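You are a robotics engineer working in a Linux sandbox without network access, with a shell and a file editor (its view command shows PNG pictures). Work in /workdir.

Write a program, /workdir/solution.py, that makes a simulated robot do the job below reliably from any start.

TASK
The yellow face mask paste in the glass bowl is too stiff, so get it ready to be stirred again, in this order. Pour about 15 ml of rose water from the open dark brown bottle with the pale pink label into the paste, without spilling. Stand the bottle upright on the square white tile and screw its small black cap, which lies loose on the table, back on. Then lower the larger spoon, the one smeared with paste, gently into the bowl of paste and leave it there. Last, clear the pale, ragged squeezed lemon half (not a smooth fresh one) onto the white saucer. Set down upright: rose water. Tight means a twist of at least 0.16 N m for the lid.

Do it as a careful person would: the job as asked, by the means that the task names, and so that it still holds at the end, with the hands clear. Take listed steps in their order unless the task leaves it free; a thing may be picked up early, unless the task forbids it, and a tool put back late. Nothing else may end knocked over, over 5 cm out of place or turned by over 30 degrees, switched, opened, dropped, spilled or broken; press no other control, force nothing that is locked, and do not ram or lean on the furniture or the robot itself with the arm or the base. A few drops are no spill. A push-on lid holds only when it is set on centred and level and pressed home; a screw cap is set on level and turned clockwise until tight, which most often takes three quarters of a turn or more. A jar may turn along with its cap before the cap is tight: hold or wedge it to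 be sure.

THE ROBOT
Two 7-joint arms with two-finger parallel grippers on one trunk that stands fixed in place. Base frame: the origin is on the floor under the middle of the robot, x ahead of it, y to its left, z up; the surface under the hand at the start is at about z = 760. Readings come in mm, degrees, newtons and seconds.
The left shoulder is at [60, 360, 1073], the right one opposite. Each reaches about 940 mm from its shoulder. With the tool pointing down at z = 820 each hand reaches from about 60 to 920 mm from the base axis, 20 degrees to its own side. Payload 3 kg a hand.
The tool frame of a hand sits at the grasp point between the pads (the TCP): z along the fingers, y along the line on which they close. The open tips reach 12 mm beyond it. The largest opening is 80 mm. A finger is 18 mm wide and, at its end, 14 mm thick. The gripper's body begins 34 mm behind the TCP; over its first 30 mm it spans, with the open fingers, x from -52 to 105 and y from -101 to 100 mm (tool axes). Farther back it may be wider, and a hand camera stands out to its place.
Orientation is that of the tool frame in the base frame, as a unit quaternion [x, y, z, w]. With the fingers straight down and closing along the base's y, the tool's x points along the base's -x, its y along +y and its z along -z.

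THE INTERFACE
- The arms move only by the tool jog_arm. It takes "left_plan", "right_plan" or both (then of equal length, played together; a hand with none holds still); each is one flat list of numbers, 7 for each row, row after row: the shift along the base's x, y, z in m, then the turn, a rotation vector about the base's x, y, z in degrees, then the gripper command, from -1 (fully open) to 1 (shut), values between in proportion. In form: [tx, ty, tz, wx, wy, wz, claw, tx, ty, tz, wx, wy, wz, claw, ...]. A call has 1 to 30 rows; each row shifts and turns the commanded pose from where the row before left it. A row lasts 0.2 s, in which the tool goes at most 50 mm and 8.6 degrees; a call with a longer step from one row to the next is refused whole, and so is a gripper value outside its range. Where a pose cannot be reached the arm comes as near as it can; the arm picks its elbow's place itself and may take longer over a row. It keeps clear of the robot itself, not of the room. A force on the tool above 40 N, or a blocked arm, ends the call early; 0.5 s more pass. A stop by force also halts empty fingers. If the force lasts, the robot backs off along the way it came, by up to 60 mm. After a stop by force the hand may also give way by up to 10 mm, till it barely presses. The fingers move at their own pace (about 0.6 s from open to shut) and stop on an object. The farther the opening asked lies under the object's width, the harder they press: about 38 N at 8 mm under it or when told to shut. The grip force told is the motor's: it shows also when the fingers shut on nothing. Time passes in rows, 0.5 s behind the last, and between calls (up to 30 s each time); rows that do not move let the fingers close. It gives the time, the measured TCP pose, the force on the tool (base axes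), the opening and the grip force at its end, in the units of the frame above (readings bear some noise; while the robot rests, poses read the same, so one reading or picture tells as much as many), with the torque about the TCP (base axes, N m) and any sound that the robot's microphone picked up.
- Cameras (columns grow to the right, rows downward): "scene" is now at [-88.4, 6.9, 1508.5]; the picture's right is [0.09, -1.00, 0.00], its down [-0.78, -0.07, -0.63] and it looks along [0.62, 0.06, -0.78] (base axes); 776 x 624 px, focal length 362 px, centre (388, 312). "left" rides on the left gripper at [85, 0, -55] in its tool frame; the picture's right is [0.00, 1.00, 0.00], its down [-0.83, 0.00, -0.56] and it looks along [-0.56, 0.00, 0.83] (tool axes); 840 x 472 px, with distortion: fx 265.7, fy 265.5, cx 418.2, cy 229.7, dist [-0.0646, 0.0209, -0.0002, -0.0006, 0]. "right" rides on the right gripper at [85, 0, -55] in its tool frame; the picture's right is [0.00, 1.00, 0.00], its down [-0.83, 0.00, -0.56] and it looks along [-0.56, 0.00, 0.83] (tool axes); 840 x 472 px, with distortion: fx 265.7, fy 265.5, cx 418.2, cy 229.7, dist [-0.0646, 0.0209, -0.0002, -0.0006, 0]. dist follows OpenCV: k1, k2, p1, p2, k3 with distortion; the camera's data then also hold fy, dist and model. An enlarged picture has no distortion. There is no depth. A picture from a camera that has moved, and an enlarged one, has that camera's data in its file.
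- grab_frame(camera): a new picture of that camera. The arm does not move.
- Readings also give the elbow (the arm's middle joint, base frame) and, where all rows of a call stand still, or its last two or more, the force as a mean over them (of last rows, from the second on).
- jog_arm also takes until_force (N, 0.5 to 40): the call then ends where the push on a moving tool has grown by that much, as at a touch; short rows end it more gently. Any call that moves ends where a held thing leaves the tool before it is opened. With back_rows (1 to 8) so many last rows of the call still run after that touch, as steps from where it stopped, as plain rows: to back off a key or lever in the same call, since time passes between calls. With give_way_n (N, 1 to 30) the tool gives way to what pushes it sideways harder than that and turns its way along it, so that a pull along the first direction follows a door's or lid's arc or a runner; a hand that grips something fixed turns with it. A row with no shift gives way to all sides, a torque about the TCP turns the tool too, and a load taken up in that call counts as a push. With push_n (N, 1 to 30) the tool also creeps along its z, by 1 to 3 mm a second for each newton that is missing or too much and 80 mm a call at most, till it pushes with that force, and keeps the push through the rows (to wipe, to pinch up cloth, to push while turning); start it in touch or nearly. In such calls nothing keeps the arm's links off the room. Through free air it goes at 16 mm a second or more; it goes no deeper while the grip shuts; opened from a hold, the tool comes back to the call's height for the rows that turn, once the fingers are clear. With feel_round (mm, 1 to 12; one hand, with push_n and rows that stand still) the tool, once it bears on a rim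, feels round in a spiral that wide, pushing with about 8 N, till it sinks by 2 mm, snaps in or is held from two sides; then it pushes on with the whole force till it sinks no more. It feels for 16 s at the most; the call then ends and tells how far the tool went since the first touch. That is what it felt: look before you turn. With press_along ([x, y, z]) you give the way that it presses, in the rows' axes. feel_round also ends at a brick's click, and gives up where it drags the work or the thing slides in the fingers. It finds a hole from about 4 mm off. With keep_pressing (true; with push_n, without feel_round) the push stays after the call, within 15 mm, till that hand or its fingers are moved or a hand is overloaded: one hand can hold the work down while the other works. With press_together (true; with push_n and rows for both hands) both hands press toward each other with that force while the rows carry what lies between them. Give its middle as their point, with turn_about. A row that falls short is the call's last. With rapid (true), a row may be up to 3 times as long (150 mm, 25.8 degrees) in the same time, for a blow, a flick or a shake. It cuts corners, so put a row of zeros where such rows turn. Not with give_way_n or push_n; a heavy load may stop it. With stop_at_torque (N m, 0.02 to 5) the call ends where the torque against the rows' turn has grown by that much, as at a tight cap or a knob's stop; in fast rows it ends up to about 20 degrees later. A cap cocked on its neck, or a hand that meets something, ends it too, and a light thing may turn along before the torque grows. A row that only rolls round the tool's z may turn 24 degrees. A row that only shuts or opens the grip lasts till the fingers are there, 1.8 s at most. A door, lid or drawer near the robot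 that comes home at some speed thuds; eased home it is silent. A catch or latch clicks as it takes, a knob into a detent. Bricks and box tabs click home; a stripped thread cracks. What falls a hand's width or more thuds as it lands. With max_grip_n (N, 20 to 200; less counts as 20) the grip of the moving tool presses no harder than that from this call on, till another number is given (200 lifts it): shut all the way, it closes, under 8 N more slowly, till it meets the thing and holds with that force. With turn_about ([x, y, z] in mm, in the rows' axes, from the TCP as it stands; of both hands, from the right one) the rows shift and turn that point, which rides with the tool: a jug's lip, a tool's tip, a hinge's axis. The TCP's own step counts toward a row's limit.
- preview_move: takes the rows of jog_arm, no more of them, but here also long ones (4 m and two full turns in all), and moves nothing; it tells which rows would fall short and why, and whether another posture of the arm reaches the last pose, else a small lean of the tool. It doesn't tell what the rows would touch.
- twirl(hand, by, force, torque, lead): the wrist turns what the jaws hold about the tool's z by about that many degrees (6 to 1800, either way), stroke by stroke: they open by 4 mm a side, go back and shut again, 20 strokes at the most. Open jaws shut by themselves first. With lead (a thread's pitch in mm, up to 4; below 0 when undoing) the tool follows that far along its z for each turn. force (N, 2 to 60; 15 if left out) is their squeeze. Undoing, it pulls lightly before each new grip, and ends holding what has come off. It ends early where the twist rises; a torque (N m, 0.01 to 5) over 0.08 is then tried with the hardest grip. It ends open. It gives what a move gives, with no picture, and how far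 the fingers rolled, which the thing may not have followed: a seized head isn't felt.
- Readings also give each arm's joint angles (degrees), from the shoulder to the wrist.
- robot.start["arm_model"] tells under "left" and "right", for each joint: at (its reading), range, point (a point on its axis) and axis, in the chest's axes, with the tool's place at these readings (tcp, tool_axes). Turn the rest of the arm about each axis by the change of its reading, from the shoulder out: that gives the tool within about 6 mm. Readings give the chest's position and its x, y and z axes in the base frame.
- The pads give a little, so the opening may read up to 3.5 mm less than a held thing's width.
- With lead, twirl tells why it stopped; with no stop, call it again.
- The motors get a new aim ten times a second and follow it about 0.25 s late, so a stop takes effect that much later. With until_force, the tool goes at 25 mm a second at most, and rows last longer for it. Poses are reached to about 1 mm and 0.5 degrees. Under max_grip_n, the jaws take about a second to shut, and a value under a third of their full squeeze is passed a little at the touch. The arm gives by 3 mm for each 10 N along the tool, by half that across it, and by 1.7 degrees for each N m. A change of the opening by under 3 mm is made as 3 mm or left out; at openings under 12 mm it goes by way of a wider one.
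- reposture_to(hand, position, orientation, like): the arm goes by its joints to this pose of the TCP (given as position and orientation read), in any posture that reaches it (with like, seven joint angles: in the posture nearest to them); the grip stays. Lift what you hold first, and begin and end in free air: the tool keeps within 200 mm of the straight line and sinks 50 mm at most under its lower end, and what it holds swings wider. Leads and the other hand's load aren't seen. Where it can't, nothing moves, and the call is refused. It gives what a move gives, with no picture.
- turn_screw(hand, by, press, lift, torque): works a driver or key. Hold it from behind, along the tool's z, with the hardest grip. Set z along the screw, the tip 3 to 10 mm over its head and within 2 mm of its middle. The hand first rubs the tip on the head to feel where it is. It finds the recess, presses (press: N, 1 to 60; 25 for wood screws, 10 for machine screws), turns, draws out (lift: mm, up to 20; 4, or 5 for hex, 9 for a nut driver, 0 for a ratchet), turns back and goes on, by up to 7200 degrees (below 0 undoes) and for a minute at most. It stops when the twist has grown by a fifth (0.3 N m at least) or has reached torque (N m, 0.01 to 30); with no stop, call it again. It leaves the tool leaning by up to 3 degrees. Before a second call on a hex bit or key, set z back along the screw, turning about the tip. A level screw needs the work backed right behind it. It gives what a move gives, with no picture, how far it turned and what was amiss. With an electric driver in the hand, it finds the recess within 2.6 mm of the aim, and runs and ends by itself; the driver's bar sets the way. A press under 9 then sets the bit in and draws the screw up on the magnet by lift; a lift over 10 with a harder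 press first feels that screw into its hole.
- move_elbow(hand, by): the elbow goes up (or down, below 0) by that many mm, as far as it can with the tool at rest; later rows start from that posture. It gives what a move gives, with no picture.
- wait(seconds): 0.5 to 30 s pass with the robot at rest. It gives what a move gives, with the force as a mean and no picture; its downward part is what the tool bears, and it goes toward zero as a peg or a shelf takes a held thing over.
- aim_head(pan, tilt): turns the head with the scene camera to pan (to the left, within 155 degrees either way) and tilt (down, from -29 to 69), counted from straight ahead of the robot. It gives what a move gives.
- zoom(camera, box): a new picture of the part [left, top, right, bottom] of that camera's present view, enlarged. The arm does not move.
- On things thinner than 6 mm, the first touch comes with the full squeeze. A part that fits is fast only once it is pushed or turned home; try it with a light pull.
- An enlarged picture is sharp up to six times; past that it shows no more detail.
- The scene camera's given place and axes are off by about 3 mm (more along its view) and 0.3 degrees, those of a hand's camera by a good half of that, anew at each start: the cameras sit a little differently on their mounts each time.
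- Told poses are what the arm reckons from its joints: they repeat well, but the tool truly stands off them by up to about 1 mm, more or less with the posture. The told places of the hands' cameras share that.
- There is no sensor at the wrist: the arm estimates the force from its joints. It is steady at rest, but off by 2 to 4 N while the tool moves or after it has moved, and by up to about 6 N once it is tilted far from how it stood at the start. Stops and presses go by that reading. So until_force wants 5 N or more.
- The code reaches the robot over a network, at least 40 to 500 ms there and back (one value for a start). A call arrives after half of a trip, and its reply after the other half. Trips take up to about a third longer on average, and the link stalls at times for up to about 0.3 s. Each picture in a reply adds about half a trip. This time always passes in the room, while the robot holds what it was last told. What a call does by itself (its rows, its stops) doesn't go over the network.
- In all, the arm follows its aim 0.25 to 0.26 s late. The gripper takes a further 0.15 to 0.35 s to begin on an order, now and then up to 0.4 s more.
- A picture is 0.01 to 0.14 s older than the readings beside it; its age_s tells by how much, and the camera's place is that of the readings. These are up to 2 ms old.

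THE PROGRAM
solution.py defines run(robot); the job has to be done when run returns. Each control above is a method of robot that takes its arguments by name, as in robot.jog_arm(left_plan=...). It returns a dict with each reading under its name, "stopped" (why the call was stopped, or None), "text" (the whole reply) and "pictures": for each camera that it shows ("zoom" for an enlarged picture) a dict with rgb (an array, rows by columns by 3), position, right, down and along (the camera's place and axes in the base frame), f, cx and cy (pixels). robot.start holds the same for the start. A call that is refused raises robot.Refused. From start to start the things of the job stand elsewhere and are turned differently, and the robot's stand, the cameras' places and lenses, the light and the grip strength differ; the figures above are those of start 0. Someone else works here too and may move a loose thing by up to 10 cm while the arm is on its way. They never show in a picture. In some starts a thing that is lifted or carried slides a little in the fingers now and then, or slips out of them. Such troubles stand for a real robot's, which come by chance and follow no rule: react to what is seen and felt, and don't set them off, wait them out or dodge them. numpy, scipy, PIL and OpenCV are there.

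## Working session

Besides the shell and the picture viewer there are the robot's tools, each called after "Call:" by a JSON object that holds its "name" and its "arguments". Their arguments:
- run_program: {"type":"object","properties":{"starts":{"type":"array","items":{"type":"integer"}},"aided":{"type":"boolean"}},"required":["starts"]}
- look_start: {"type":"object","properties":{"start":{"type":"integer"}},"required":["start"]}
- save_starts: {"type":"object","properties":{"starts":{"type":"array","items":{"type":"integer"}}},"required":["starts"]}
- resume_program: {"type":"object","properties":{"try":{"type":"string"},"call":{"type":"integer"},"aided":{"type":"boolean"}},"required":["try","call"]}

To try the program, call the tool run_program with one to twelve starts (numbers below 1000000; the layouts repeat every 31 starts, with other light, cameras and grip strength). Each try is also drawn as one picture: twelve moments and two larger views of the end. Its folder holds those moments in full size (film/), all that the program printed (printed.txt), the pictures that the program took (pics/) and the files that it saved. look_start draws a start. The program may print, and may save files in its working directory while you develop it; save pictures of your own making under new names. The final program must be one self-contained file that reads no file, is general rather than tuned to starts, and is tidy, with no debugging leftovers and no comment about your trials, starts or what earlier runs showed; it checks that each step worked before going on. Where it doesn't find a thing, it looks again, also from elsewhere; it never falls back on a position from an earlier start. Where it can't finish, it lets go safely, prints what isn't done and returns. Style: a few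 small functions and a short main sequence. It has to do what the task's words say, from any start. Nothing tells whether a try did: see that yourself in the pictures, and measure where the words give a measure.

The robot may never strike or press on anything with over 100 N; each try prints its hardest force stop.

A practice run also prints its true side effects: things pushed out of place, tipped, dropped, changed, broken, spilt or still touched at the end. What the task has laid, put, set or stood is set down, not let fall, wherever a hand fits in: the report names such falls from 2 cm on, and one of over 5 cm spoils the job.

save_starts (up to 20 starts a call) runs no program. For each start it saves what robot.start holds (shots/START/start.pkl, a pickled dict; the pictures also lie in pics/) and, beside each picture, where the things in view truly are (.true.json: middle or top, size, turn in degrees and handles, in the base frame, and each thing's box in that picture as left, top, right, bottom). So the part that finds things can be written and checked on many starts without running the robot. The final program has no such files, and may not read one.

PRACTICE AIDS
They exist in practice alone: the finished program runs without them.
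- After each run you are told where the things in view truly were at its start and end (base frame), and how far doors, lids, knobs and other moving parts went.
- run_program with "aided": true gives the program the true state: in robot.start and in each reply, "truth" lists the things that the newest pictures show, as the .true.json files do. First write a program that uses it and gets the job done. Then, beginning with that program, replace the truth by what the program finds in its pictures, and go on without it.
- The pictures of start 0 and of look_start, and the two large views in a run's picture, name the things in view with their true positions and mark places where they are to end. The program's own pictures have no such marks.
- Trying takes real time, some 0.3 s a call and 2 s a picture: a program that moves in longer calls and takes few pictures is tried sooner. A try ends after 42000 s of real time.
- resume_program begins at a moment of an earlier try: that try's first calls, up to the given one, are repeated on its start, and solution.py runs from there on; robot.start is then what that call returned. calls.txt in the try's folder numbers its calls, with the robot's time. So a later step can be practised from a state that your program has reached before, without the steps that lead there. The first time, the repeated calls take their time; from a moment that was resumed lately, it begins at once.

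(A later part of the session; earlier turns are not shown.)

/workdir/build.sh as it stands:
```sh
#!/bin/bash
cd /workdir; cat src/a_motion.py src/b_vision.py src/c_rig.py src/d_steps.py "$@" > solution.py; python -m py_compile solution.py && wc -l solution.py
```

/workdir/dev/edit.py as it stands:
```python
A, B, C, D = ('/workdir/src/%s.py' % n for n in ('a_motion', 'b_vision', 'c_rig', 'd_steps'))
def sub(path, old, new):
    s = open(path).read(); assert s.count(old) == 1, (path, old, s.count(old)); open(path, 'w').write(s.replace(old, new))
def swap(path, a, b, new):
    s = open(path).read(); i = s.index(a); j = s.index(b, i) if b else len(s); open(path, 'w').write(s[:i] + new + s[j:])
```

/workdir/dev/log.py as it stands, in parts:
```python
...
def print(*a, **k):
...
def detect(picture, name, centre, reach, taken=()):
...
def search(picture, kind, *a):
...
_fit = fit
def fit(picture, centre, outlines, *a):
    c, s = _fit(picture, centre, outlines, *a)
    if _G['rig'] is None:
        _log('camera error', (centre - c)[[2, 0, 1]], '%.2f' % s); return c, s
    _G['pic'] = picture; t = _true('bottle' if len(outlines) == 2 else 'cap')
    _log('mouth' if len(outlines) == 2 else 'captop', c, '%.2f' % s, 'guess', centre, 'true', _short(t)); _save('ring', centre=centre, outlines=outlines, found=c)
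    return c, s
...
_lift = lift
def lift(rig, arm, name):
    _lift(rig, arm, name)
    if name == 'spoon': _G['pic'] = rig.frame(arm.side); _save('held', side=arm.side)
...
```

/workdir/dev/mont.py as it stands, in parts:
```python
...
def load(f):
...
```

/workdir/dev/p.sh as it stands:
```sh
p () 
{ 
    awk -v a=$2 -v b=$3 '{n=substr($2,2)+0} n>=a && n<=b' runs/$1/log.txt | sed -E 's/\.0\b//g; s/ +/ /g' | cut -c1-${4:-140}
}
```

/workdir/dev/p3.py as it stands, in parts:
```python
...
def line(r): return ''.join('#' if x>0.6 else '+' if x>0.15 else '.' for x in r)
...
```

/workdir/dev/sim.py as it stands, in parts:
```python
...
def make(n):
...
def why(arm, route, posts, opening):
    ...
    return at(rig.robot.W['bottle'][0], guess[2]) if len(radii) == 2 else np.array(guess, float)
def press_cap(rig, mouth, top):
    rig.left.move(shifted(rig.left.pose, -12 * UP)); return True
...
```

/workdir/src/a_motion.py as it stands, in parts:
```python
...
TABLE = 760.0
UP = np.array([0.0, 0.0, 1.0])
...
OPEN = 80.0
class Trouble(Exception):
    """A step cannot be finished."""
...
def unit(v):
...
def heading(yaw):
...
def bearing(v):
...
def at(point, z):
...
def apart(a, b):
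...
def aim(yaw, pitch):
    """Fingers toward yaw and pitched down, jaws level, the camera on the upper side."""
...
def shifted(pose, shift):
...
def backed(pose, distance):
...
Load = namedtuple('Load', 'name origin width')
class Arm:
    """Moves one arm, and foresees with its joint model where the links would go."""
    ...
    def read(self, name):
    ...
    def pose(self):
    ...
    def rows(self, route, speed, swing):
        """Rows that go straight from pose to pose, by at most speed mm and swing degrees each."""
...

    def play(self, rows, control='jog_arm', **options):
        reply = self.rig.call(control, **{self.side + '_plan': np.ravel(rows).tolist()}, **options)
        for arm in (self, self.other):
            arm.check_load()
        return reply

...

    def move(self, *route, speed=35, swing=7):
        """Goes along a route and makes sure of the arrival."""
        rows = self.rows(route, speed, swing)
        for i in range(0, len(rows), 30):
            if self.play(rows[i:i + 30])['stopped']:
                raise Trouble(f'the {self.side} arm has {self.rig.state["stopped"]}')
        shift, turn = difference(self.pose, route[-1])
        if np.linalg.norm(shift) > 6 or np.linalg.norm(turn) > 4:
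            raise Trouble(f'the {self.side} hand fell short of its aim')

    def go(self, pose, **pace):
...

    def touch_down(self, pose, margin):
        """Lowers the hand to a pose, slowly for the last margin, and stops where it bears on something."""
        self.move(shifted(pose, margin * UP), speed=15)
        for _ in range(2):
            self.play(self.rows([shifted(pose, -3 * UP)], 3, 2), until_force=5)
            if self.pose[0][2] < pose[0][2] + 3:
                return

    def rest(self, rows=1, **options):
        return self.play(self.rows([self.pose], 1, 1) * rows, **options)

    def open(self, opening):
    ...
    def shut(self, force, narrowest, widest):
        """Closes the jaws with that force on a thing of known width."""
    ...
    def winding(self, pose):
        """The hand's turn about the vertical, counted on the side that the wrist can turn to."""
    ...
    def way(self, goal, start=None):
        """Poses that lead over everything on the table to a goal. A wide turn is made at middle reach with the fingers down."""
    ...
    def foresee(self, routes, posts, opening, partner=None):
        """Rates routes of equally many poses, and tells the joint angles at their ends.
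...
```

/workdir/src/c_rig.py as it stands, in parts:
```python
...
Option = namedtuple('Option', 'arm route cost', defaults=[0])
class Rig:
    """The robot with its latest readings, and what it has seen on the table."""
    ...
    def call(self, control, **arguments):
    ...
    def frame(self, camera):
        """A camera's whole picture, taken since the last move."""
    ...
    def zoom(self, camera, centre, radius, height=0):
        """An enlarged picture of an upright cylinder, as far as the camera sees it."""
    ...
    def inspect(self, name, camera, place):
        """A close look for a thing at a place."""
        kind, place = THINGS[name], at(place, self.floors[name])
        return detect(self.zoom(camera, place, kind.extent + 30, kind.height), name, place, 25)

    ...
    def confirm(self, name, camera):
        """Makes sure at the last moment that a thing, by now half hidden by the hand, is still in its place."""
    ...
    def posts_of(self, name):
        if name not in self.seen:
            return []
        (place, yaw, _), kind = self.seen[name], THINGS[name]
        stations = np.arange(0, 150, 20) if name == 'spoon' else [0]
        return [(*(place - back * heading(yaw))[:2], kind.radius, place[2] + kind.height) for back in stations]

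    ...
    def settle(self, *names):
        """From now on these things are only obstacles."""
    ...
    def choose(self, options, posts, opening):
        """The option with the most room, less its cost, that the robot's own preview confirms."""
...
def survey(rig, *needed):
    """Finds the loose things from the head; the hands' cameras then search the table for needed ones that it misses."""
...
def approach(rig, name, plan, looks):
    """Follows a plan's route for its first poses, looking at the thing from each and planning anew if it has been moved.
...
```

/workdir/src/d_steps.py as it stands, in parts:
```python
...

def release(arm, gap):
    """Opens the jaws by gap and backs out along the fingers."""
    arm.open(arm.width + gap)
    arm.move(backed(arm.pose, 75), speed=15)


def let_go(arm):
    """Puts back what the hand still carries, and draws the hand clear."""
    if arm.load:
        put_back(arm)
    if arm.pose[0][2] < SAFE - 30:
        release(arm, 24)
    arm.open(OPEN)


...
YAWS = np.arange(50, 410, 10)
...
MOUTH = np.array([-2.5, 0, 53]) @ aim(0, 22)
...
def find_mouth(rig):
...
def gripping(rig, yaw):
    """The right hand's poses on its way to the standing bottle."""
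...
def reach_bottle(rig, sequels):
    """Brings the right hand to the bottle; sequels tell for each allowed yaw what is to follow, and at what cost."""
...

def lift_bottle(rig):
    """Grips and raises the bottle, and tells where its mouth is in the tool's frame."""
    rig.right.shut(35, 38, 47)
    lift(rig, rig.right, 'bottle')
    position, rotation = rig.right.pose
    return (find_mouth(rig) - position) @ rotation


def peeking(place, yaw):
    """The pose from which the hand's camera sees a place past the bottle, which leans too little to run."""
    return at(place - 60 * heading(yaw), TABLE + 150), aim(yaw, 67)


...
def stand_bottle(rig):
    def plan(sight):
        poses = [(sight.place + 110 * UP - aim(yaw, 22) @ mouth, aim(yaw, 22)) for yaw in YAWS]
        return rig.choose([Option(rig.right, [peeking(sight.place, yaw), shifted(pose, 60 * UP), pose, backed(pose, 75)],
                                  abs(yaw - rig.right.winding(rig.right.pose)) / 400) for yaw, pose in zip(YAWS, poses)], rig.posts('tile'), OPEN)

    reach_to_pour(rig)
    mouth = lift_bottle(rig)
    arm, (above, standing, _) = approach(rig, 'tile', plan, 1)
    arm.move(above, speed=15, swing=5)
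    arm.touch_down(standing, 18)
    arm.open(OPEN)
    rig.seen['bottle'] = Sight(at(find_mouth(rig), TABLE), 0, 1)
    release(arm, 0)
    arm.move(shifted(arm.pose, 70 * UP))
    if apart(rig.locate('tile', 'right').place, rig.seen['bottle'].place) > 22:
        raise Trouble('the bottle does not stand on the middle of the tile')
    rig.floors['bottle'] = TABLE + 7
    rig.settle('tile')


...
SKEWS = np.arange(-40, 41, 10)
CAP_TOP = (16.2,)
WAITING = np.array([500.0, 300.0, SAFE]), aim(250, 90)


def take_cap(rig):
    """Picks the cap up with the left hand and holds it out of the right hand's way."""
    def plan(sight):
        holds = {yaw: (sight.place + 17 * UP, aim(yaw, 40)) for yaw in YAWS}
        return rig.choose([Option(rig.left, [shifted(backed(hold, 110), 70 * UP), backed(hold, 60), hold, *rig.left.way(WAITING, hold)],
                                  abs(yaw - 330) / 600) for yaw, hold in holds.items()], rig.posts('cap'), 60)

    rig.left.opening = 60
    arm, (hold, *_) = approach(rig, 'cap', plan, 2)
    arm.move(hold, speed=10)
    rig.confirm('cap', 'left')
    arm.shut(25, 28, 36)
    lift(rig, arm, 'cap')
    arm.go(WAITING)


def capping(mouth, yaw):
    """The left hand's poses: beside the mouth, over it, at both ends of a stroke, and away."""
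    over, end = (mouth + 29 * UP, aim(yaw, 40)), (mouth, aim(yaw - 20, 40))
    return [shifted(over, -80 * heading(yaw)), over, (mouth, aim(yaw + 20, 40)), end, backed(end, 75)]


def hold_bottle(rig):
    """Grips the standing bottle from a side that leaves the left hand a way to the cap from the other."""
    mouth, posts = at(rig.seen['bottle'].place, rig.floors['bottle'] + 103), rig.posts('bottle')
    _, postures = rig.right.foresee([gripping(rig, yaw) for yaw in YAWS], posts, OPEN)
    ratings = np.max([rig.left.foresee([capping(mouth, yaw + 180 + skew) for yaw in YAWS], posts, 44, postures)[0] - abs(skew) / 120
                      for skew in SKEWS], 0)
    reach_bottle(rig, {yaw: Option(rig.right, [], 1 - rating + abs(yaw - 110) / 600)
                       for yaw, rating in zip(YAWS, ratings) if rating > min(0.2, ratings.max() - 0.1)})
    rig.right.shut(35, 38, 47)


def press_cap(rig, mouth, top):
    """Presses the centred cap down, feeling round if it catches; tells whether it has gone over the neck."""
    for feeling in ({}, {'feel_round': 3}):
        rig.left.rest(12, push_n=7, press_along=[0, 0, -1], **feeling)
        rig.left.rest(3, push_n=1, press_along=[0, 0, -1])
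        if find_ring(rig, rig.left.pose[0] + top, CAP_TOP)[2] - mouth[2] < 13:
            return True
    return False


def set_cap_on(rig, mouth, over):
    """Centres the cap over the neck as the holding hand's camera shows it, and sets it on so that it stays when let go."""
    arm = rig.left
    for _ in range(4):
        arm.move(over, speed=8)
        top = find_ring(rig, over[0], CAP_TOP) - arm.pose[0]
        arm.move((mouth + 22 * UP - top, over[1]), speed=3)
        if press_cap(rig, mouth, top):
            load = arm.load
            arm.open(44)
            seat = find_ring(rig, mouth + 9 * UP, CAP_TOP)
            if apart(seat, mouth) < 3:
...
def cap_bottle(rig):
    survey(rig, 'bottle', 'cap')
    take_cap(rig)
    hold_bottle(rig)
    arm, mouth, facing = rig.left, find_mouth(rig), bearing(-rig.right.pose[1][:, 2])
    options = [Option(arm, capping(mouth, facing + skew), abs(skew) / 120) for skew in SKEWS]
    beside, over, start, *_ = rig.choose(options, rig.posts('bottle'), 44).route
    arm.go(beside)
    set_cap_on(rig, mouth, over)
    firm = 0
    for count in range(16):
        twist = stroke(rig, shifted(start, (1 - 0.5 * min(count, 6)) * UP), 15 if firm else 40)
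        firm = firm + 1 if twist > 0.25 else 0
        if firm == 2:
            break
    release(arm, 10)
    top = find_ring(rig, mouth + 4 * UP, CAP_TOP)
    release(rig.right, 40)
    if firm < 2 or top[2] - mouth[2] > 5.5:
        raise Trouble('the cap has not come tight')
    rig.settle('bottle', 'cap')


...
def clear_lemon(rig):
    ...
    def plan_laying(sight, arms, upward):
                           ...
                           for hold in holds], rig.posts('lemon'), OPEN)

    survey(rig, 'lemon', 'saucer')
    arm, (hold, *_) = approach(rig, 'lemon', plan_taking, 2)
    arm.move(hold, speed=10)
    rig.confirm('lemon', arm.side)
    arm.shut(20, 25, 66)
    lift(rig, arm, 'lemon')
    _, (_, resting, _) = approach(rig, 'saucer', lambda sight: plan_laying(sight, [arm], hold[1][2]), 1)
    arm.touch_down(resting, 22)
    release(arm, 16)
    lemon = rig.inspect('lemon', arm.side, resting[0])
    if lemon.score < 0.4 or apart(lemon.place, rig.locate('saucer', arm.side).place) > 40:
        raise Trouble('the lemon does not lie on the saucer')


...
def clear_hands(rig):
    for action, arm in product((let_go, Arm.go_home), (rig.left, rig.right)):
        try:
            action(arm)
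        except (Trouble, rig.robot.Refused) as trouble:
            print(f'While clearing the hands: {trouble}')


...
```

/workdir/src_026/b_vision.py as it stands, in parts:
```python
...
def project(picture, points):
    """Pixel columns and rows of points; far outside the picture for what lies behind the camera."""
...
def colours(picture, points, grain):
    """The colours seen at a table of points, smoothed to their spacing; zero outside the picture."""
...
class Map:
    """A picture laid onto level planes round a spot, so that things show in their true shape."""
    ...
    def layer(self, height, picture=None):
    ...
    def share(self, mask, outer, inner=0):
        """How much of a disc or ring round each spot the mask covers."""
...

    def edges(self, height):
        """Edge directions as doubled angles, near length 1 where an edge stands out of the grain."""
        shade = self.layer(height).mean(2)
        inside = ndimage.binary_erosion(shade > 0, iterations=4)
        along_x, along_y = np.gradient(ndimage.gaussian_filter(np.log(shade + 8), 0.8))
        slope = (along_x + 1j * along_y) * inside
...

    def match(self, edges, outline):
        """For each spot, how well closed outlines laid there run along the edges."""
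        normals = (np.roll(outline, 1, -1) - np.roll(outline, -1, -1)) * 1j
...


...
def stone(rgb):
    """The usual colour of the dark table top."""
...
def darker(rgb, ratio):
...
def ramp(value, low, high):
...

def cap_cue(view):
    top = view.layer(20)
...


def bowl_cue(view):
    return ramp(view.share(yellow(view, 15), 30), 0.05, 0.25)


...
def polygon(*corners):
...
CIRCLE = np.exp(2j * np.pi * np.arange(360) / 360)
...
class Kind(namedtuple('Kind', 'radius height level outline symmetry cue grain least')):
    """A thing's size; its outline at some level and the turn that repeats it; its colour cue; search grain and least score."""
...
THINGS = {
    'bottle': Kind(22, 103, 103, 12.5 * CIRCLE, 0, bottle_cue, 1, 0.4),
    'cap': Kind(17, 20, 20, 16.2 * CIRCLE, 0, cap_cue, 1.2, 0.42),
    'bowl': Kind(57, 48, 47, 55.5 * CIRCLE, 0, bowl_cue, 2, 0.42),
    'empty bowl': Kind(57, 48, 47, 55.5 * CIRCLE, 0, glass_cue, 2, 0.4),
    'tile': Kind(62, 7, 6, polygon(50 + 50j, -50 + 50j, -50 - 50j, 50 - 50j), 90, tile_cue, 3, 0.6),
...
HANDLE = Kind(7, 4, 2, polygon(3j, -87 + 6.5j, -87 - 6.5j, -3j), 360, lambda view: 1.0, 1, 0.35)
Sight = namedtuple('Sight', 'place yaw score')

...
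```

Call:
{"name": "run_program", "arguments": {"starts": [85], "aided": true}}

```text
start 85: the program ran to its end; ended at 531 s after 292 calls; force stops 0; side effects: rose water tipped; spilled 33 ml or g; something was spilt; picture: runs/029_start85/film.png
truly, at the start (base frame, mm): rose water bottle middle [782.0, -244.0, 811.0], turned 168.0 degrees; glass mixing bowl middle [890.0, -108.0, 784.0], turned 101.0 degrees; white test tile middle [577.0, -199.0, 763.0], turned -39.0 degrees; dessert spoon middle [527.0, 173.0, 767.0], turned 8.0 degrees; squeezed lemon half middle [718.0, 75.0, 775.0]; saucer middle [911.0, 164.0, 770.0], turned 6.0 degrees; lid middle [455.0, -505.0, 841.0], turned 110.0 degrees; lid middle [540.0, -40.0, 770.0], turned 90.0 degrees; cornflour tub middle [455.0, -505.0, 801.0], turned 110.0 degrees; dial middle [565.0, 435.0, 808.0], turned to 0.0 degrees (shut 0.0, open 355.0); teaspoon middle [585.0, -485.0, 767.0], turned 98.0 degrees
truly, at the end (base frame, mm): rose water bottle middle [836.0, -199.0, 782.0], turned 130.0 degrees; glass mixing bowl middle [890.0, -108.0, 784.0], turned 101.0 degrees; white test tile middle [577.0, -199.0, 763.0], turned -39.0 degrees; dessert spoon middle [527.0, 173.0, 767.0], turned 8.0 degrees; squeezed lemon half middle [718.0, 75.0, 775.0]; saucer middle [911.0, 164.0, 770.0], turned 6.0 degrees; lid middle [455.0, -505.0, 841.0], turned 110.0 degrees; lid middle [460.0, -625.0, 852.0], turned 125.0 degrees; cornflour tub middle [455.0, -505.0, 801.0], turned 110.0 degrees; dial middle [565.0, 435.0, 808.0], turned to 0.0 degrees (shut 0.0, open 355.0); honey jar middle [460.0, -625.0, 808.0], turned 125.0 degrees; kitchen timer middle [565.0, 435.0,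 777.0], turned 70.0 degrees; lid middle [575.0, -635.0, 829.0], turned 130.0 degrees; kitchen scale middle [515.0, 585.0, 769.0], turned 90.0 degrees; teaspoon middle [585.0, -485.0, 767.0], turned 98.0 degrees; turmeric jar middle [575.0, -635.0, 796.0], turned 130.0 degrees
truly, parts that move: dial turns from 0 (shut) to 355 (open) degrees: 0 at the start, 0 to 0 on the way, 0 at the end; kitchen scale tare button slides from 0 (shut) to 2 (open) mm: -0 at the start, -0 to -0 on the way, -0 at the end
Trying to pour the rose water: the bottle has slipped out of the right hand
Trying to pour the rose water: the bottle is nowhere to be seen
Trying to pour the rose water: the bottle is nowhere to be seen
Trying to pour the rose water: the bottle is nowhere to be seen
Trying to pour the rose water: the bottle is nowhere to be seen
Trying to pour the rose water: the bottle is nowhere to be seen
Not done: pour the rose water; stand the bottle on the tile; screw the cap on; lay the spoon in the bowl; clear the lemon onto the saucer
```

```bash
cd /workdir && . dev/p.sh; p 029_start85 25 110 150 | grep -v "scene\|fall short" | awk '/!!/{print; c++; next} c<1 || (c==1 && d++<3)'
```

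```text
 42.1 #25 see bottle right reach 25 [ 782.2 -243.3] 0.86 err [0.2 0.7] 
 45.8 #28 mouth [ 782. -244.8 864.3] 0.70 guess [ 781.2 -246.8 863.5] true [782, -244, 811] yaw 168 tilt 0 z [760, 863]
 53.3 #32 mouth [ 782.2 -244.8 864.3] 0.68 guess [ 782.2 -245. 863.6] true [782, -244, 811] yaw 168 tilt 0 z [760, 863]
 53.3 #33 DEPTH 53.9
 53.3 #34 DEPTH 54
 53.3 #35 DEPTH 54
 58.5 #36 in hand right rose water bottle [ 0.7 -0.5 -2.7] tilt 0 pitch 22.2 w 42.2
 58.5 #36 shut right 42.2 34.3
 60 #37 in hand right rose water bottle [-18.2 -0.2 3.7] tilt 0 pitch 22.2 w 41.3
 61.5 #40 mouth [ 780.8 -249.2 912.3] 0.49 guess [ 781.9 -244.1 922.9] true [782, -245, 851] yaw 173 tilt 0 z [800, 903]
 61.5 #41 choose 252 right rating 0.09 cost 0.40 yaw 70 pitch 67 1.1s
 66.2 #42 stopped jog_arm stopped in row 3 (right hand): the held thing left the tool; the commanded pose is now the measured one
 66.2 #42 MOVED rose water bottle [782, -245, 851] -> [836, -199, 782] yaw 130 tilt 90 z [751, 812]
 67.9 #43 !! Trying to pour the rose water: the bottle has slipped out of the right hand
 79.4 #48 ==== STEP pour the rose water
 80.8 #59 choose 7 right rating 1.00 cost 0.00 yaw 260 pitch 90 0.0s
 100.3 #62 see bottle right reach 220 [ 255.3 -105.3] 0.00 err [-580.7 93.7] LOW
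 166 #94 !! Trying to pour the rose water: the bottle is nowhere to be seen
```

```bash
cd /workdir && cat > /tmp/e.py <<'E'
exec(open('/workdir/dev/edit.py').read())
swap(A, "    def play(self", "    def move(self", '''    def play(self, rows, control='jog_arm', **options):
        return self.rig.call(control, **{self.side + '_plan': np.ravel(rows).tolist()}, **options)

''')
swap(A, "    def touch_down", "    def rest", '''    def touch_down(self, pose):
        """Lowers the hand slowly to a pose just under it, and stops where it bears on something."""
        for _ in range(2):
            self.play(self.rows([shifted(pose, -3 * UP)], 3, 2)[:30], until_force=5)
            if self.pose[0][2] < pose[0][2] + 3:
                return

''')
swap(D, "def lift(", "def release", '''def lift(rig, arm, name, height):
    """Raises a thing that has just been gripped, and remembers where it can be put back."""
    arm.load = Load(name, arm.pose, arm.width)
    del rig.seen[name]
    arm.move(shifted(arm.pose, height * UP), speed=10)


def put_back(arm):
    origin = arm.load.origin
    if np.linalg.norm(arm.pose[0] - origin[0]) > 70:
        arm.go(shifted(origin, 60 * UP))
    arm.touch_down(origin)


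''')
sub(D, '''    if arm.load:
        put_back(arm)
''', '''    arm.rest()
    if arm.load and arm.width > arm.load.width / 2:
        put_back(arm)
''')
swap(D, "def lift_bottle", "def peeking", '''def held_mouth(rig):
    """Where the mouth of the upright bottle is in the tool's frame."""
    position, rotation = rig.right.pose
    mouth = (find_mouth(rig) - position) @ rotation
    if np.linalg.norm(mouth - MOUTH) > 4:
        raise Trouble('the bottle slides in the fingers')
    return mouth


def lift_bottle(rig):
    """Grips the bottle and raises it bit by bit, making sure that it comes along."""
    rig.right.shut(35, 38, 47)
    lift(rig, rig.right, 'bottle', 14)
    for _ in range(2):
        held_mouth(rig)
        rig.right.move(shifted(rig.right.pose, 14 * UP), speed=10)
    return held_mouth(rig)


''')
for n in ('cap', 'spoon', 'lemon'): sub(D, "lift(rig, arm, '%s')" % n, "lift(rig, arm, '%s', 60)" % n)
sub(D, "arm.touch_down(standing, 18)", "arm.touch_down(standing)")
sub(D, '''    _, (_, resting, _) = approach(rig, 'saucer', lambda sight: plan_laying(sight, [arm], hold[1][2]), 1)
    arm.touch_down(resting, 22)
''', '''    _, (above, resting, _) = approach(rig, 'saucer', lambda sight: plan_laying(sight, [arm], hold[1][2]), 1)
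    arm.move(above, speed=15)
    arm.touch_down(resting)
''')
sub(D, "product((let_go, Arm.go_home), (rig.left, rig.right))", "product((let_go, let_go, Arm.go_home), (rig.left, rig.right))")
sub('/workdir/dev/log.py', "def lift(rig, arm, name):\n    _lift(rig, arm, name)", "def lift(rig, arm, name, *a):\n    _lift(rig, arm, name, *a)")
E
python /tmp/e.py; python dev/s5.py 3; ./build.sh dev/log.py
```

```text
3 tilt:r0.92 yaw100/c0.0 tilt:r0.89 yaw110/c0.0 cap:l0.86 gb:r0.97 REPOSTURE left Slay:r0.98 
1252 solution.py
```

Call:
{"name": "run_program", "arguments": {"starts": [85], "aided": true}}

```text
start 85: the program ran to its end; ended at 533 s after 355 calls; force stops 0; side effects: none; picture: runs/030_start85/film.png
truly, at the start (base frame, mm): rose water bottle middle [782.0, -244.0, 811.0], turned 168.0 degrees; glass mixing bowl middle [890.0, -108.0, 784.0], turned 101.0 degrees; white test tile middle [577.0, -199.0, 763.0], turned -39.0 degrees; dessert spoon middle [527.0, 173.0, 767.0], turned 8.0 degrees; squeezed lemon half middle [718.0, 75.0, 775.0]; saucer middle [911.0, 164.0, 770.0], turned 6.0 degrees; lid middle [455.0, -505.0, 841.0], turned 110.0 degrees; lid middle [540.0, -40.0, 770.0], turned 90.0 degrees; cornflour tub middle [455.0, -505.0, 801.0], turned 110.0 degrees; dial middle [565.0, 435.0, 808.0], turned to 0.0 degrees (shut 0.0, open 355.0); teaspoon middle [585.0, -485.0, 767.0], turned 98.0 degrees
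truly, at the end (base frame, mm): rose water bottle middle [578.0, -200.0, 818.0], turned 173.0 degrees; glass mixing bowl middle [890.0, -108.0, 784.0], turned 101.0 degrees; white test tile middle [577.0, -199.0, 763.0], turned -39.0 degrees; dessert spoon middle [527.0, 173.0, 767.0], turned 8.0 degrees; squeezed lemon half middle [718.0, 75.0, 775.0]; saucer middle [911.0, 164.0, 770.0], turned 6.0 degrees; lid middle [455.0, -505.0, 841.0], turned 110.0 degrees; lid middle [460.0, -625.0, 852.0], turned 125.0 degrees; cornflour tub middle [455.0, -505.0, 801.0], turned 110.0 degrees; dial middle [565.0, 435.0, 808.0], turned to 0.0 degrees (shut 0.0, open 355.0); honey jar middle [460.0, -625.0, 808.0], turned 125.0 degrees; kitchen timer middle [565.0, 435.0, 777.0], turned 70.0 degrees; lid middle [575.0, -635.0, 829.0], turned 130.0 degrees; kitchen scale middle [515.0, 585.0, 769.0], turned 90.0 degrees; teaspoon middle [585.0, -485.0, 767.0], turned 98.0 degrees; turmeric jar middle [575.0, -635.0, 796.0], turned 130.0 degrees
truly, parts that move: dial turns from 0 (shut) to 355 (open) degrees: 0 at the start, 0 to 0 on the way, 0 at the end; kitchen scale tare button slides from 0 (shut) to 2 (open) mm: -0 at the start, -0 to -0 on the way, -0 at the end
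Trying to screw the cap on: the left arm has stopped in row 30 (left hand): the held thing left the tool; the commanded pose is now the measured one
Trying to screw the cap on: the cap is no longer to be seen where it was
Trying to screw the cap on: the cap is no longer to be seen where it was
Trying to screw the cap on: the cap is no longer to be seen where it was
Trying to screw the cap on: the cap is no longer to be seen where it was
Trying to screw the cap on: the cap is no longer to be seen where it was
Not done: screw the cap on; lay the spoon in the bowl; clear the lemon onto the saucer
```

```bash
cd /workdir && . dev/p.sh; python dev/sum.py 030 | head -6 | cut -c1-400; p 030_start85 28 175 135 | grep -v "scene\|fall short\|DEPTH\|CONFIRM\|choose\|as much\|shut " | awk '/!!/{print; c++; next} c<1'
```

```text
== 85 (L23) ml 13.7 [53.8, 61.5, 65.5] 80.8 82.6 | strokes 0 [] free<=0.00 [] | | botS:0.61/17 capS:0.43/409 capH:0.20/492 | conf bow.48/3 bow.45/3 cap.57/0
       258.9 #150 stopped jog_arm stopped in row 30 (left hand): the held thing left the tool; the commanded pose is now the measured one
       258.9 #150     jog_arm heard: thud
       258.9 #150    MOVED cap [540, -41, 830] -> [536, 33, 792] yaw -174 tilt 146 z [775, 810]
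       258.9 #150 !! Trying to screw the cap on: the left arm has stopped in row 30 (left hand): the held thing left the tool; the commanded pose is now the
       260 #151    MOVED cap [536, 33, 792] -> [518, 76, 770] yaw -126 tilt 180 z [760, 780]
 51.1 #31 mouth [ 781.8 -243.9 864.2] 0.73 guess [ 781.7 -244.6 862.6] true [782, -244, 811] yaw 168 tilt 0 z [760, 863]
 56.3 #35 in hand right rose water bottle [ 1.3 -0.3 -3.4] tilt 0 pitch 22.2 w 42.2
 57.6 #38 mouth [ 782. -244.3 878.6] 0.74 guess [ 782.6 -244.8 876.8] true [782, -244, 826] yaw 168 tilt 0 z [774, 878]
 60.4 #41 mouth [ 781.6 -244. 892.1] 0.74 guess [ 782.6 -244.5 890.8] true [782, -244, 840] yaw 168 tilt 0 z [788, 891]
 63.2 #44 mouth [ 781.5 -244.4 906.4] 0.76 guess [ 782.1 -245.3 904.8] true [782, -245, 854] yaw 168 tilt 0 z [802, 905]
 71.4 #48 see bowl right reach 25 [ 891.8 -107.6] 0.62 err [1.8 0.4] 
 76.4 #51 see bowl right reach 25 [ 892.2 -109.7] 0.48 err [ 2.2 -1.7] 
 92.8 #55 in hand right rose water bottle [ 1.8 0.1 -1.4] tilt 45 pitch 66.9 w 41.8
 92.8 #55 tilt_bottle ANGLE 80.8 mouth [ 49.3 0.5 -23.7]
 104.1 #60 mouth [ 782.4 -245.1 864.2] 0.60 guess [ 783.1 -244.1 862. ] true [783, -245, 811] yaw 172 tilt 0 z [760, 863]
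 111.6 #64 mouth [ 782.4 -245.3 864.1] 0.57 guess [ 782.6 -244.8 863.4] true [783, -245, 811] yaw 172 tilt 0 z [760, 863]
 118.3 #71 mouth [ 782.3 -245.7 877.8] 0.62 guess [ 782.4 -245.2 877.5] true [782, -246, 825] yaw 172 tilt 0 z [774, 877]
 121.1 #72 in hand right rose water bottle [-0.2 0.8 -2.1] tilt 0 pitch 22.2 w 41.8
 121.1 #74 mouth [ 782.2 -245.7 892. ] 0.63 guess [ 782.8 -245.6 891.4] true [782, -246, 839] yaw 172 tilt 0 z [788, 891]
 124 #77 mouth [ 782.2 -245.8 905.8] 0.62 guess [ 782.3 -245.3 905.7] true [782, -246, 853] yaw 172 tilt 0 z [802, 905]
 132 #81 see bowl right reach 25 [ 893. -108.7] 0.60 err [ 3. -0.7] 
 137 #84 see bowl right reach 25 [ 892.5 -109.7] 0.45 err [ 2.5 -1.7] 
 153.6 #88 tilt_bottle ANGLE 82.6 mouth [ 48.4 0.2 -21.8]
 165 #93 mouth [ 781.3 -243.7 864.1] 0.62 guess [ 781.6 -243.7 863.4] true [781, -244, 811] yaw 172 tilt 0 z [760, 863]
 172.5 #97 mouth [ 781.3 -243.8 864.1] 0.61 guess [ 781.6 -243.7 863.3] true [781, -244, 811] yaw 172 tilt 0 z [760, 863]
 172.5 #100 ==== done pour the rose water
 172.5 #100 ==== STEP stand the bottle on the tile
 179 #104 mouth [ 780.8 -244.4 877.6] 0.67 guess [ 781.1 -244.3 876.9] true [781, -245, 825] yaw 173 tilt 0 z [773, 876]
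 181.8 #107 mouth [ 781.1 -244.3 891.6] 0.68 guess [ 781.2 -243.9 891. ] true [781, -245, 839] yaw 173 tilt 0 z [787, 890]
 184.7 #110 mouth [ 780.8 -244.7 905. ] 0.67 guess [ 781.1 -244.3 904.4] true [781, -245, 853] yaw 173 tilt 0 z [801, 904]
 190.9 #114 see tile right reach 25 [ 577.4 -200.3] 0.81 err [ 0.4 -1.3] 
 201.8 #119 mouth [ 578.5 -199.9 871. ] 0.62 guess [ 578.6 -199.4 870.4] true [578, -200, 818] yaw 173 tilt 0 z [767, 870]
 206.5 #121 release right [ 566.2 -134.1 845.2]
 207.9 #124 see tile right reach 25 [ 578.3 -199.4] 0.80 err [ 1.3 -0.4] 
 207.9 #124 ==== done stand the bottle on the tile
 207.9 #124 ==== STEP screw the cap on
 239.8 #141 see cap left reach 25 [539.6 -40.8] 0.65 err [-0.4 -0.8] 
 243 #144 see cap left reach 25 [540.4 -40.6] 0.53 err [ 0.4 -0.6] 
 246.4 #147 see cap left reach 25 [540.1 -40.1] 0.57 err [ 0.1 -0.1] 
 249.8 #148 in hand left cap [-5.5 0.3 4.2] tilt 0 pitch 39.8 w 31.7
 258.9 #150 stopped jog_arm stopped in row 30 (left hand): the held thing left the tool; the commanded pose is now the measured one
 258.9 #150 jog_arm heard: thud
 258.9 #150 MOVED cap [540, -41, 830] -> [536, 33, 792] yaw -174 tilt 146 z [775, 810]
 258.9 #150 !! Trying to screw the cap on: the left arm has stopped in row 30 (left hand): the held thing left the tool; the commanded 
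```

```bash
cd /workdir && . dev/p.sh; p 030_start85 152 200 135 | grep "see cap" | head -12; cat > dev/c1.py <<'E'
import pickle,sys,glob
for f in ('a_motion','b_vision'): exec(open(f'/workdir/src/{f}.py').read())
out=[]
for f in sys.argv[1:]:
    d=pickle.load(open(f,'rb')); p=d['pic']; t=d['truth']['cap']; c=np.array(t['centre'],float)
    u=project(p,c); s=np.linalg.norm(project(p,c+110*np.array(p['right']))-u)
    M=np.array([[200/s,0,200-u[0]*200/s],[0,200/s,200-u[1]*200/s]])
    im=cv2.warpAffine(p['rgb'],M,(400,400),flags=cv2.INTER_CUBIC); print(f,t['centre'],t['tilt'],t['yaw'],'px/mm',s/110)
    out.append((255*(im/255.)**0.6).astype(np.uint8)[...,::-1])
while len(out)%3: out.append(out[0]*0)
cv2.imwrite('m1.png',np.vstack([np.hstack(out[i:i+3]) for i in range(0,len(out),3)]))
E
python dev/c1.py runs/030_start85/*end.pkl runs/026_start66/*end.pkl runs/029_start85/*end.pkl
```

```text
 274.1 #164 see cap scene reach 560 [182.8 311.3] 0.38 err [-335.2 235.3] LOW
 274.1 #165 see cap scene reach 25 [180.2 307.3] 0.44 err [-337.8 231.3] 
 291 #174 see cap left reach 25 [159.2 321.7] 0.21 err [-358.8 245.7] LOW
 291 #175 see cap left reach 130 [289.5 353.7] 0.44 err [-228.5 277.7] 
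 291 #176 see cap left reach 25 [289.7 353.8] 0.49 err [-228.3 277.8] 
 301.7 #181 see cap left reach 25 [279.2 339.1] 0.21 err [-238.8 263.1] LOW
 301.7 #182 see cap left reach 130 [262. 291.6] 0.25 err [-256. 215.6] LOW
 301.7 #183 see cap left reach 25 [263. 291.8] 0.35 err [-255. 215.8] LOW
 301.7 #183 see cap left reach 130 [204.3 454. ] 0.34 err [-313.7 378. ] LOW
 301.7 #184 see cap left reach 25 [204.3 454.4] 0.38 err [-313.7 378.4] LOW
 301.7 #184 see cap left reach 130 [393.8 420.8] 0.25 err [-124.2 344.8] LOW
 301.7 #185 see cap left reach 25 [393.7 421.3] 0.32 err [-124.3 345.3] LOW
runs/030_start85/355_end.pkl [518.0, 76.0, 770.0] 180 -126.0 px/mm 1.0223854291981662
runs/026_start66/225_end.pkl [406.0, 81.0, 776.0] 90 -142.0 px/mm 1.1173119517439105
runs/029_start85/292_end.pkl [540.0, -40.0, 770.0] 0 90.0 px/mm 1.0107869824150564
```

View /workdir/m1.png

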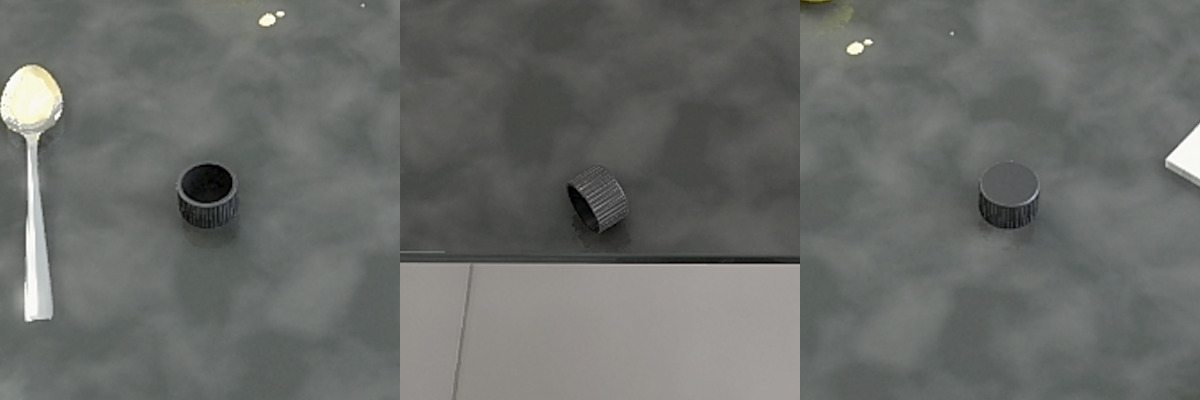

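```bash
cd /workdir && cat > /tmp/e.py <<'E'
exec(open('/workdir/dev/edit.py').read())
swap(D, "WAITING =", "def capping", '''

def cap_taking(rig, yaw):
    """A hand's poses on its way to the upright cap."""
    hold = rig.seen['cap'].place + 17 * UP, aim(yaw, 40)
    return [shifted(backed(hold, 110), 70 * UP), backed(hold, 60), hold]


''')
swap(D, "def hold_bottle", "def press_cap", '''def hold_bottle(rig):
    """Grips the standing bottle from a side that leaves the left hand a way to the cap, and with it to the neck."""
    mouth, posts = at(rig.seen['bottle'].place, rig.floors['bottle'] + 103), rig.posts('bottle')
    ratings, postures = rig.right.foresee([gripping(rig, yaw) for yaw in YAWS], posts, OPEN)
    to_neck = [rig.left.foresee([capping(mouth, yaw + 180 + skew) for yaw in YAWS], posts, 44, postures)[0] - abs(skew) / 200 for skew in SKEWS]
    to_cap = [rig.left.foresee([cap_taking(rig, yaw)] * len(YAWS), rig.posts('cap'), 60, postures)[0] for yaw in YAWS[::2]]
    ratings = np.min([ratings, np.max(to_neck, 0), np.max(to_cap, 0)], 0)
    if ratings.max() < 0.05:
        raise Trouble('no hold')
    reach_bottle(rig, {yaw: Option(rig.right, [], 1 - rating + abs(yaw - 110) / 600) for yaw, rating in zip(YAWS, ratings) if rating >= 0.05})
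    rig.right.shut(35, 38, 47)


def take_cap(rig, cappings):
    """Picks the cap up with the left hand, turned if possible as it will be at the neck."""
    def plan(_):
        options = []
        for yaw, (_, route, cost) in product(YAWS, cappings):
            taking = cap_taking(rig, yaw)
            turn = abs(rig.left.winding(taking[-1]) - rig.left.winding(route[0]))
            options.append(Option(rig.left, taking + rig.left.way(route[0], taking[-1]) + route[1:], cost + turn / 400))
        return rig.choose(options, rig.posts('cap', 'bottle') + [(*rig.seen['bottle'].place[:2], 22, TABLE + 80)], 60)

    rig.left.opening = 60
    arm, (hold, *_) = approach(rig, 'cap', plan, 2)
    arm.move(hold, speed=10)
    rig.confirm('cap', 'left')
    arm.shut(25, 28, 36)
    lift(rig, arm, 'cap', 60)


''')
swap(D, "    take_cap(rig)\n", "    arm.go(beside)", '''    hold_bottle(rig)
    arm, mouth, facing = rig.left, find_mouth(rig), bearing(-rig.right.pose[1][:, 2])
    cappings = [Option(arm, capping(mouth, facing + skew), abs(skew) / 120) for skew in SKEWS]
    take_cap(rig, cappings)
    beside, over, start, *_ = rig.choose(cappings, rig.posts('bottle'), 44).route
''')
E
python /tmp/e.py; cat > dev/s11.py <<'E'
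exec(open('/workdir/dev/sim.py').read())
_c2 = Rig.choose
def c3(self, options, posts, opening):
    a = options[0].arm; r = a.foresee([o.route for o in options if o.arm is a], posts, opening)[0]; o = [o for o in options if o.arm is a][r.argmax()]
    if r.max() < 0.3: OUT.append('\n        %s %d %s\n' % (sys._getframe(1).f_code.co_qualname, round(bearing(o.route[0][1][:, 2])), why(a, o.route, posts, opening)))
    o = _c2(self, options, posts, opening); OUT.append('%s@%d' % (self.robot.log[-1].split(':')[1], bearing(o.route[0][1][:, 2]))); return o
Rig.choose = c3
for n in map(int, sys.argv[1].split(',')):
    rig = make(n); survey(rig); W = rig.robot.W; W['bottle'][0] = W['tile'][0].copy(); rig.floors['bottle'] = 767; rig.settle('tile')
    OUT = [n, (W['cap'][0] - W['tile'][0])[:2]]
    try: cap_bottle(rig)
    except Trouble as t: OUT.append(t)
    print(*OUT)
E
export OMP_NUM_THREADS=1 OPENBLAS_NUM_THREADS=1; (python dev/s11.py 0,1,2,3,4,5,6,7,8,9,10,11,12,13,14,15 > /tmp/a.txt &  python dev/s11.py 16,17,18,19,20,21,22,23,24,25,26,27,28,29,30 > /tmp/b.txt; wait); cat /tmp/a.txt /tmp/b.txt
```

```text
0 [-165.  155.] r0.97@90 l0.86@-100 l1.00@-90
1 [-118.   -1.] r0.97@150 l0.86@-10 l0.96@-9
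2 [-122.   16.] r0.97@150 l0.79@-19 l0.96@-9
3 [-129.  200.] r0.97@140 l0.81@9 l1.00@-30
4 [-29. 198.] r0.97@140 l0.86@-10 l0.96@-30
5 [ 48. 237.] r0.97@130 l0.86@20 l0.99@-29
6 [  8. 130.] r0.97@130 l0.81@-19 l1.00@-29
7 [-76. 184.] r0.97@130 l0.86@-10 l0.77@-19
8 [-77. 256.] r0.97@140 l0.86@20 l0.97@-29
9 [-35. 185.] r0.97@140 l0.86@-10 l1.00@-30
10 [ 45. 182.] r0.97@110 l0.71@-140 l0.78@-50
11 [ 47. 128.] r0.97@150 l0.37@-19 l1.00@-19
12 [-146.   55.] r0.97@100 l0.86@-100 l1.00@-80
13 [  7. 138.] r0.97@100 l0.46@9 l0.75@-110
14 [ 21. 163.] r0.97@140 l0.83@9 l0.98@-20
15 [-218.  173.] r0.97@119 l0.86@-109 l1.00@-80
16 [-226.  197.] r0.97@110 l0.82@-10 l0.75@-40
17 [-88. 206.] r0.97@140 l0.81@9 l1.00@-30
18 [-29. 221.] r0.97@130 l0.84@-19 l1.00@-49
19 [ 48. 247.] r0.97@140 l0.75@0 l1.00@-40
20 [-100.  244.] r0.97@119 l0.84@0 l1.00@-40
21 [-219.  198.] r0.97@90 l0.86@-100 l1.00@-89
22 [-74. 255.] r0.97@140 l0.86@-10 l1.00@-40
23 [-37. 159.] r0.97@140 l0.86@-10 l0.98@-20
24 [-147.   88.] r0.97@140 l0.86@-19 l0.98@-20
25 [-85.  34.] r0.97@150 l0.85@-19 l1.00@-19
26 [-50. 261.] r0.97@140 l0.86@-10 l1.00@-40
27 [-109.   69.] r0.97@140 l0.85@-19 l1.00@-20
28 [ 11. 214.] r0.97@130 l0.86@-19 l1.00@-50
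29 [ 14. 114.] r0.97@150 l0.40@-10 l1.00@-9
30 [ 44. 145.] r0.97@140 l0.86@-10 l1.00@-20
```

```bash
cd /workdir && ls runs/030_start85/pics | head -8; cat runs/030_start85/pics/002_*.json | tr -d ' \n' | cut -c1-400; echo; ls runs | sed 's/_start.*//' | uniq -c | tr '\n' ' '; ls runs/*/*cap_scene.pkl | wc -l; ls runs/*/*cap_left.pkl runs/*/*cap_right.pkl | wc -l; du -sh runs; df -h /workdir | tail -1
```

```text
000_left.json
000_left.png
000_right.json
000_right.png
000_scene.json
000_scene.png
008_scene.json
008_scene.png

      1 003       1 004       1 005       1 006       1 007       1 008       1 009       1 010       1 011       1 012       1 013       1 014       1 015       1 016       1 017       1 018       1 019      12 020       2 021       4 022       3 023      10 024       1 025       8 026       1 027       1 028       1 029       1 030 86
177
4.4G	runs
/dev/vda        252G  5.9G   76G   8% /cat: 'runs/030_start85/pics/002_*.json': No such file or directory
```

```bash
cd /workdir && python - <<'E'
import pickle,glob
for f in ('runs/026_start66/225_end.pkl','runs/030_start85/355_end.pkl'):
    d=pickle.load(open(f,'rb')); print(d['truth']['cap'])
E
```

```text
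{'name': 'lid', 'centre': [406.0, 81.0, 776.0], 'size': [33.0, 33.0, 20.0], 'yaw': -142.0, 'tilt': 90, 'foot_top_z': [757.0, 796.0]}
{'name': 'lid', 'centre': [518.0, 76.0, 770.0], 'size': [33.0, 33.0, 20.0], 'yaw': -126.0, 'tilt': 180, 'foot_top_z': [760.0, 780.0]}
```

```bash
cd /workdir && cat > /tmp/e.py <<'E'
exec(open('/workdir/dev/edit.py').read())
swap(B, "def cap_cue", "def bowl_cue", '''def black_cue(view):
    return ramp(view.share(darker(view.layer(13), 1.5), 14), 0.6, 0.9)


def cap_cue(view):
    """A small dark patch full of edges, in calm surroundings."""
    busy = view.slopes(13)[0] > 2
    return black_cue(view) * ramp(view.share(busy, 22) - view.share(busy, 48, 34), 0, 0.8)


''')
swap(B, "    def edges(self", "    def match", '''    def slopes(self, height):
        """How steeply the shade changes, as a multiple of the picture's grain, and which way."""
        shade = self.layer(height).mean(2)
        inside = ndimage.binary_erosion(shade > 0, iterations=4)
        along_x, along_y = np.gradient(ndimage.gaussian_filter(np.log(shade + 8), 0.8))
        steepness = np.hypot(along_x, along_y) * inside
        return steepness / (2 * np.median(steepness[inside]) + 1e-4 if inside.any() else 1), np.arctan2(along_y, along_x)

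    def edges(self, height):
        """Edge directions as doubled angles, near length 1 where an edge stands out of the grain."""
        steepness, angle = self.slopes(height)
        return ndimage.gaussian_filter(np.exp(2j * angle) * steepness ** 2 / (steepness ** 2 + 1), 0.7)

''')
sub(B, "Kind(17, 20, 20, 16.2 * CIRCLE, 0, cap_cue, 1.2, 0.42)", "Kind(19, 33, 13, None, 0, cap_cue, 1.5, 0.42)")
sub(B, "Sight = namedtuple('Sight', 'place yaw score')", "Sight = namedtuple('Sight', 'place yaw score tilt', defaults=[0])")
sub(B, "def fit(picture", '''def cap_sight(picture, place, axis):
    """The best fit near a place for the cap's edges with its axis along a line. The yaw is that of its black hollow."""
    level = 10 if axis[2] else 16.5
    eye = picture['position'] - place - level * UP
    axis = np.copysign(1, axis @ eye) * axis
    across = unit(np.cross(eye, axis))
    ring = 16.2 * (np.outer(CIRCLE.real, across) + np.outer(CIRCLE.imag, np.cross(axis, across)))[::10]
    face = ring + 10 * axis
    corners = np.vstack([face, face[0], ring[:19] - 10 * axis, face[18:]])
    outline = polygon(*(eye + (corners - eye) * eye[2] / (eye[2] - corners[:, 2:])) @ (1, 1j, 0))
    place, _, score, _ = search(picture, THINGS['cap']._replace(level=level, outline=outline, cue=black_cue), place, 25, 0.7, [0], ())
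    shade = np.median(colours(picture, place + level * UP + 10 * axis + np.linspace(0 * ring, 0.65 * ring, 8), 1))
    opening = axis if shade < 0.4 * stone(Map(picture, place, 50, 2).layer(0)).mean() else -axis
    return Sight(place, bearing(opening), score, round(90 + 90 * opening[2]))


def detect_cap(picture, place):
    """Tells also whether the cap stands as it should (tilt 0), lies on its side (90) or is upside down (180)."""
    for _ in range(2):
        best = max((cap_sight(picture, place, axis) for axis in [UP, *map(heading, range(0, 180, 6))]), key=lambda sight: sight.score)
        place = best.place
    return best


def fit(picture''')
sub(C, '''        return detect(self.zoom(camera, place, kind.extent + 30, kind.height), name, place, 25)''',
'''        picture = self.zoom(camera, place, kind.extent + 30, kind.height)
        return detect_cap(picture, place) if name == 'cap' else detect(picture, name, place, 25)''')
sub(C, "(place, yaw, _), kind =", "(place, yaw, *_), kind =")
E
python /tmp/e.py; cat > dev/c2.py <<'E'
import pickle,sys,glob,time
for f in ('a_motion','b_vision'): exec(open(f'/workdir/src/{f}.py').read().replace("    opening = axis if", "    global RATIO; RATIO[score] = shade / stone(Map(picture, place, 50, 2).layer(0)).mean()\n    opening = axis if"))
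RATIO={}; rows={}
for pat in sys.argv[1:]:
  for f in sorted(glob.glob(pat)):
    d=pickle.load(open(f,'rb'))
    if d.get('reach',25)!=25 or 'cap' not in d['truth']: continue
    p=d['pic']; t=d['truth']['cap']; c=np.array(t['centre'],float); g=np.array(d.get('centre',at(c,760)))
    s=detect_cap(p,g); true=apart(g,c)<25 and c[2]<790
    up=cap_sight(p,s.place,UP).score; side=max(cap_sight(p,s.place,heading(y)).score for y in range(0,180,12))
    rows.setdefault((f.split('_')[-1][:-4],t['tilt'] if true else 'false'),[]).append((s.score,apart(s.place,c),RATIO[s.score],s.tilt,up-side,s.yaw,f[5:-4]))
for k,v in rows.items():
    a=np.array([x[:6] for x in v]); print(k,len(v),*['%s %.2f..%.2f..%.2f'%(n,a[:,i].min(),np.median(a[:,i]),a[:,i].max()) for i,n in ((0,'score'),(1,'err'),(2,'ratio'),(4,'up-side'))])
    for x in v:
        if (k[1]=='false' and x[0]>.36) or (k[1]!='false' and (x[0]<.42 or x[3]!=k[1] or k[1]==90)): print('     ',np.round(x[:6],2).tolist(),x[6])
E
time python dev/c2.py 'runs/02[0-9]*/*cap_*.pkl' 'runs/030*/*cap_*.pkl' runs/026_start66/225_end.pkl runs/030_start85/355_end.pkl
```

```text
Still running in the background as job /tmp/bash_jobs.1000/145b9ddf72b0 (pid 4086).
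```

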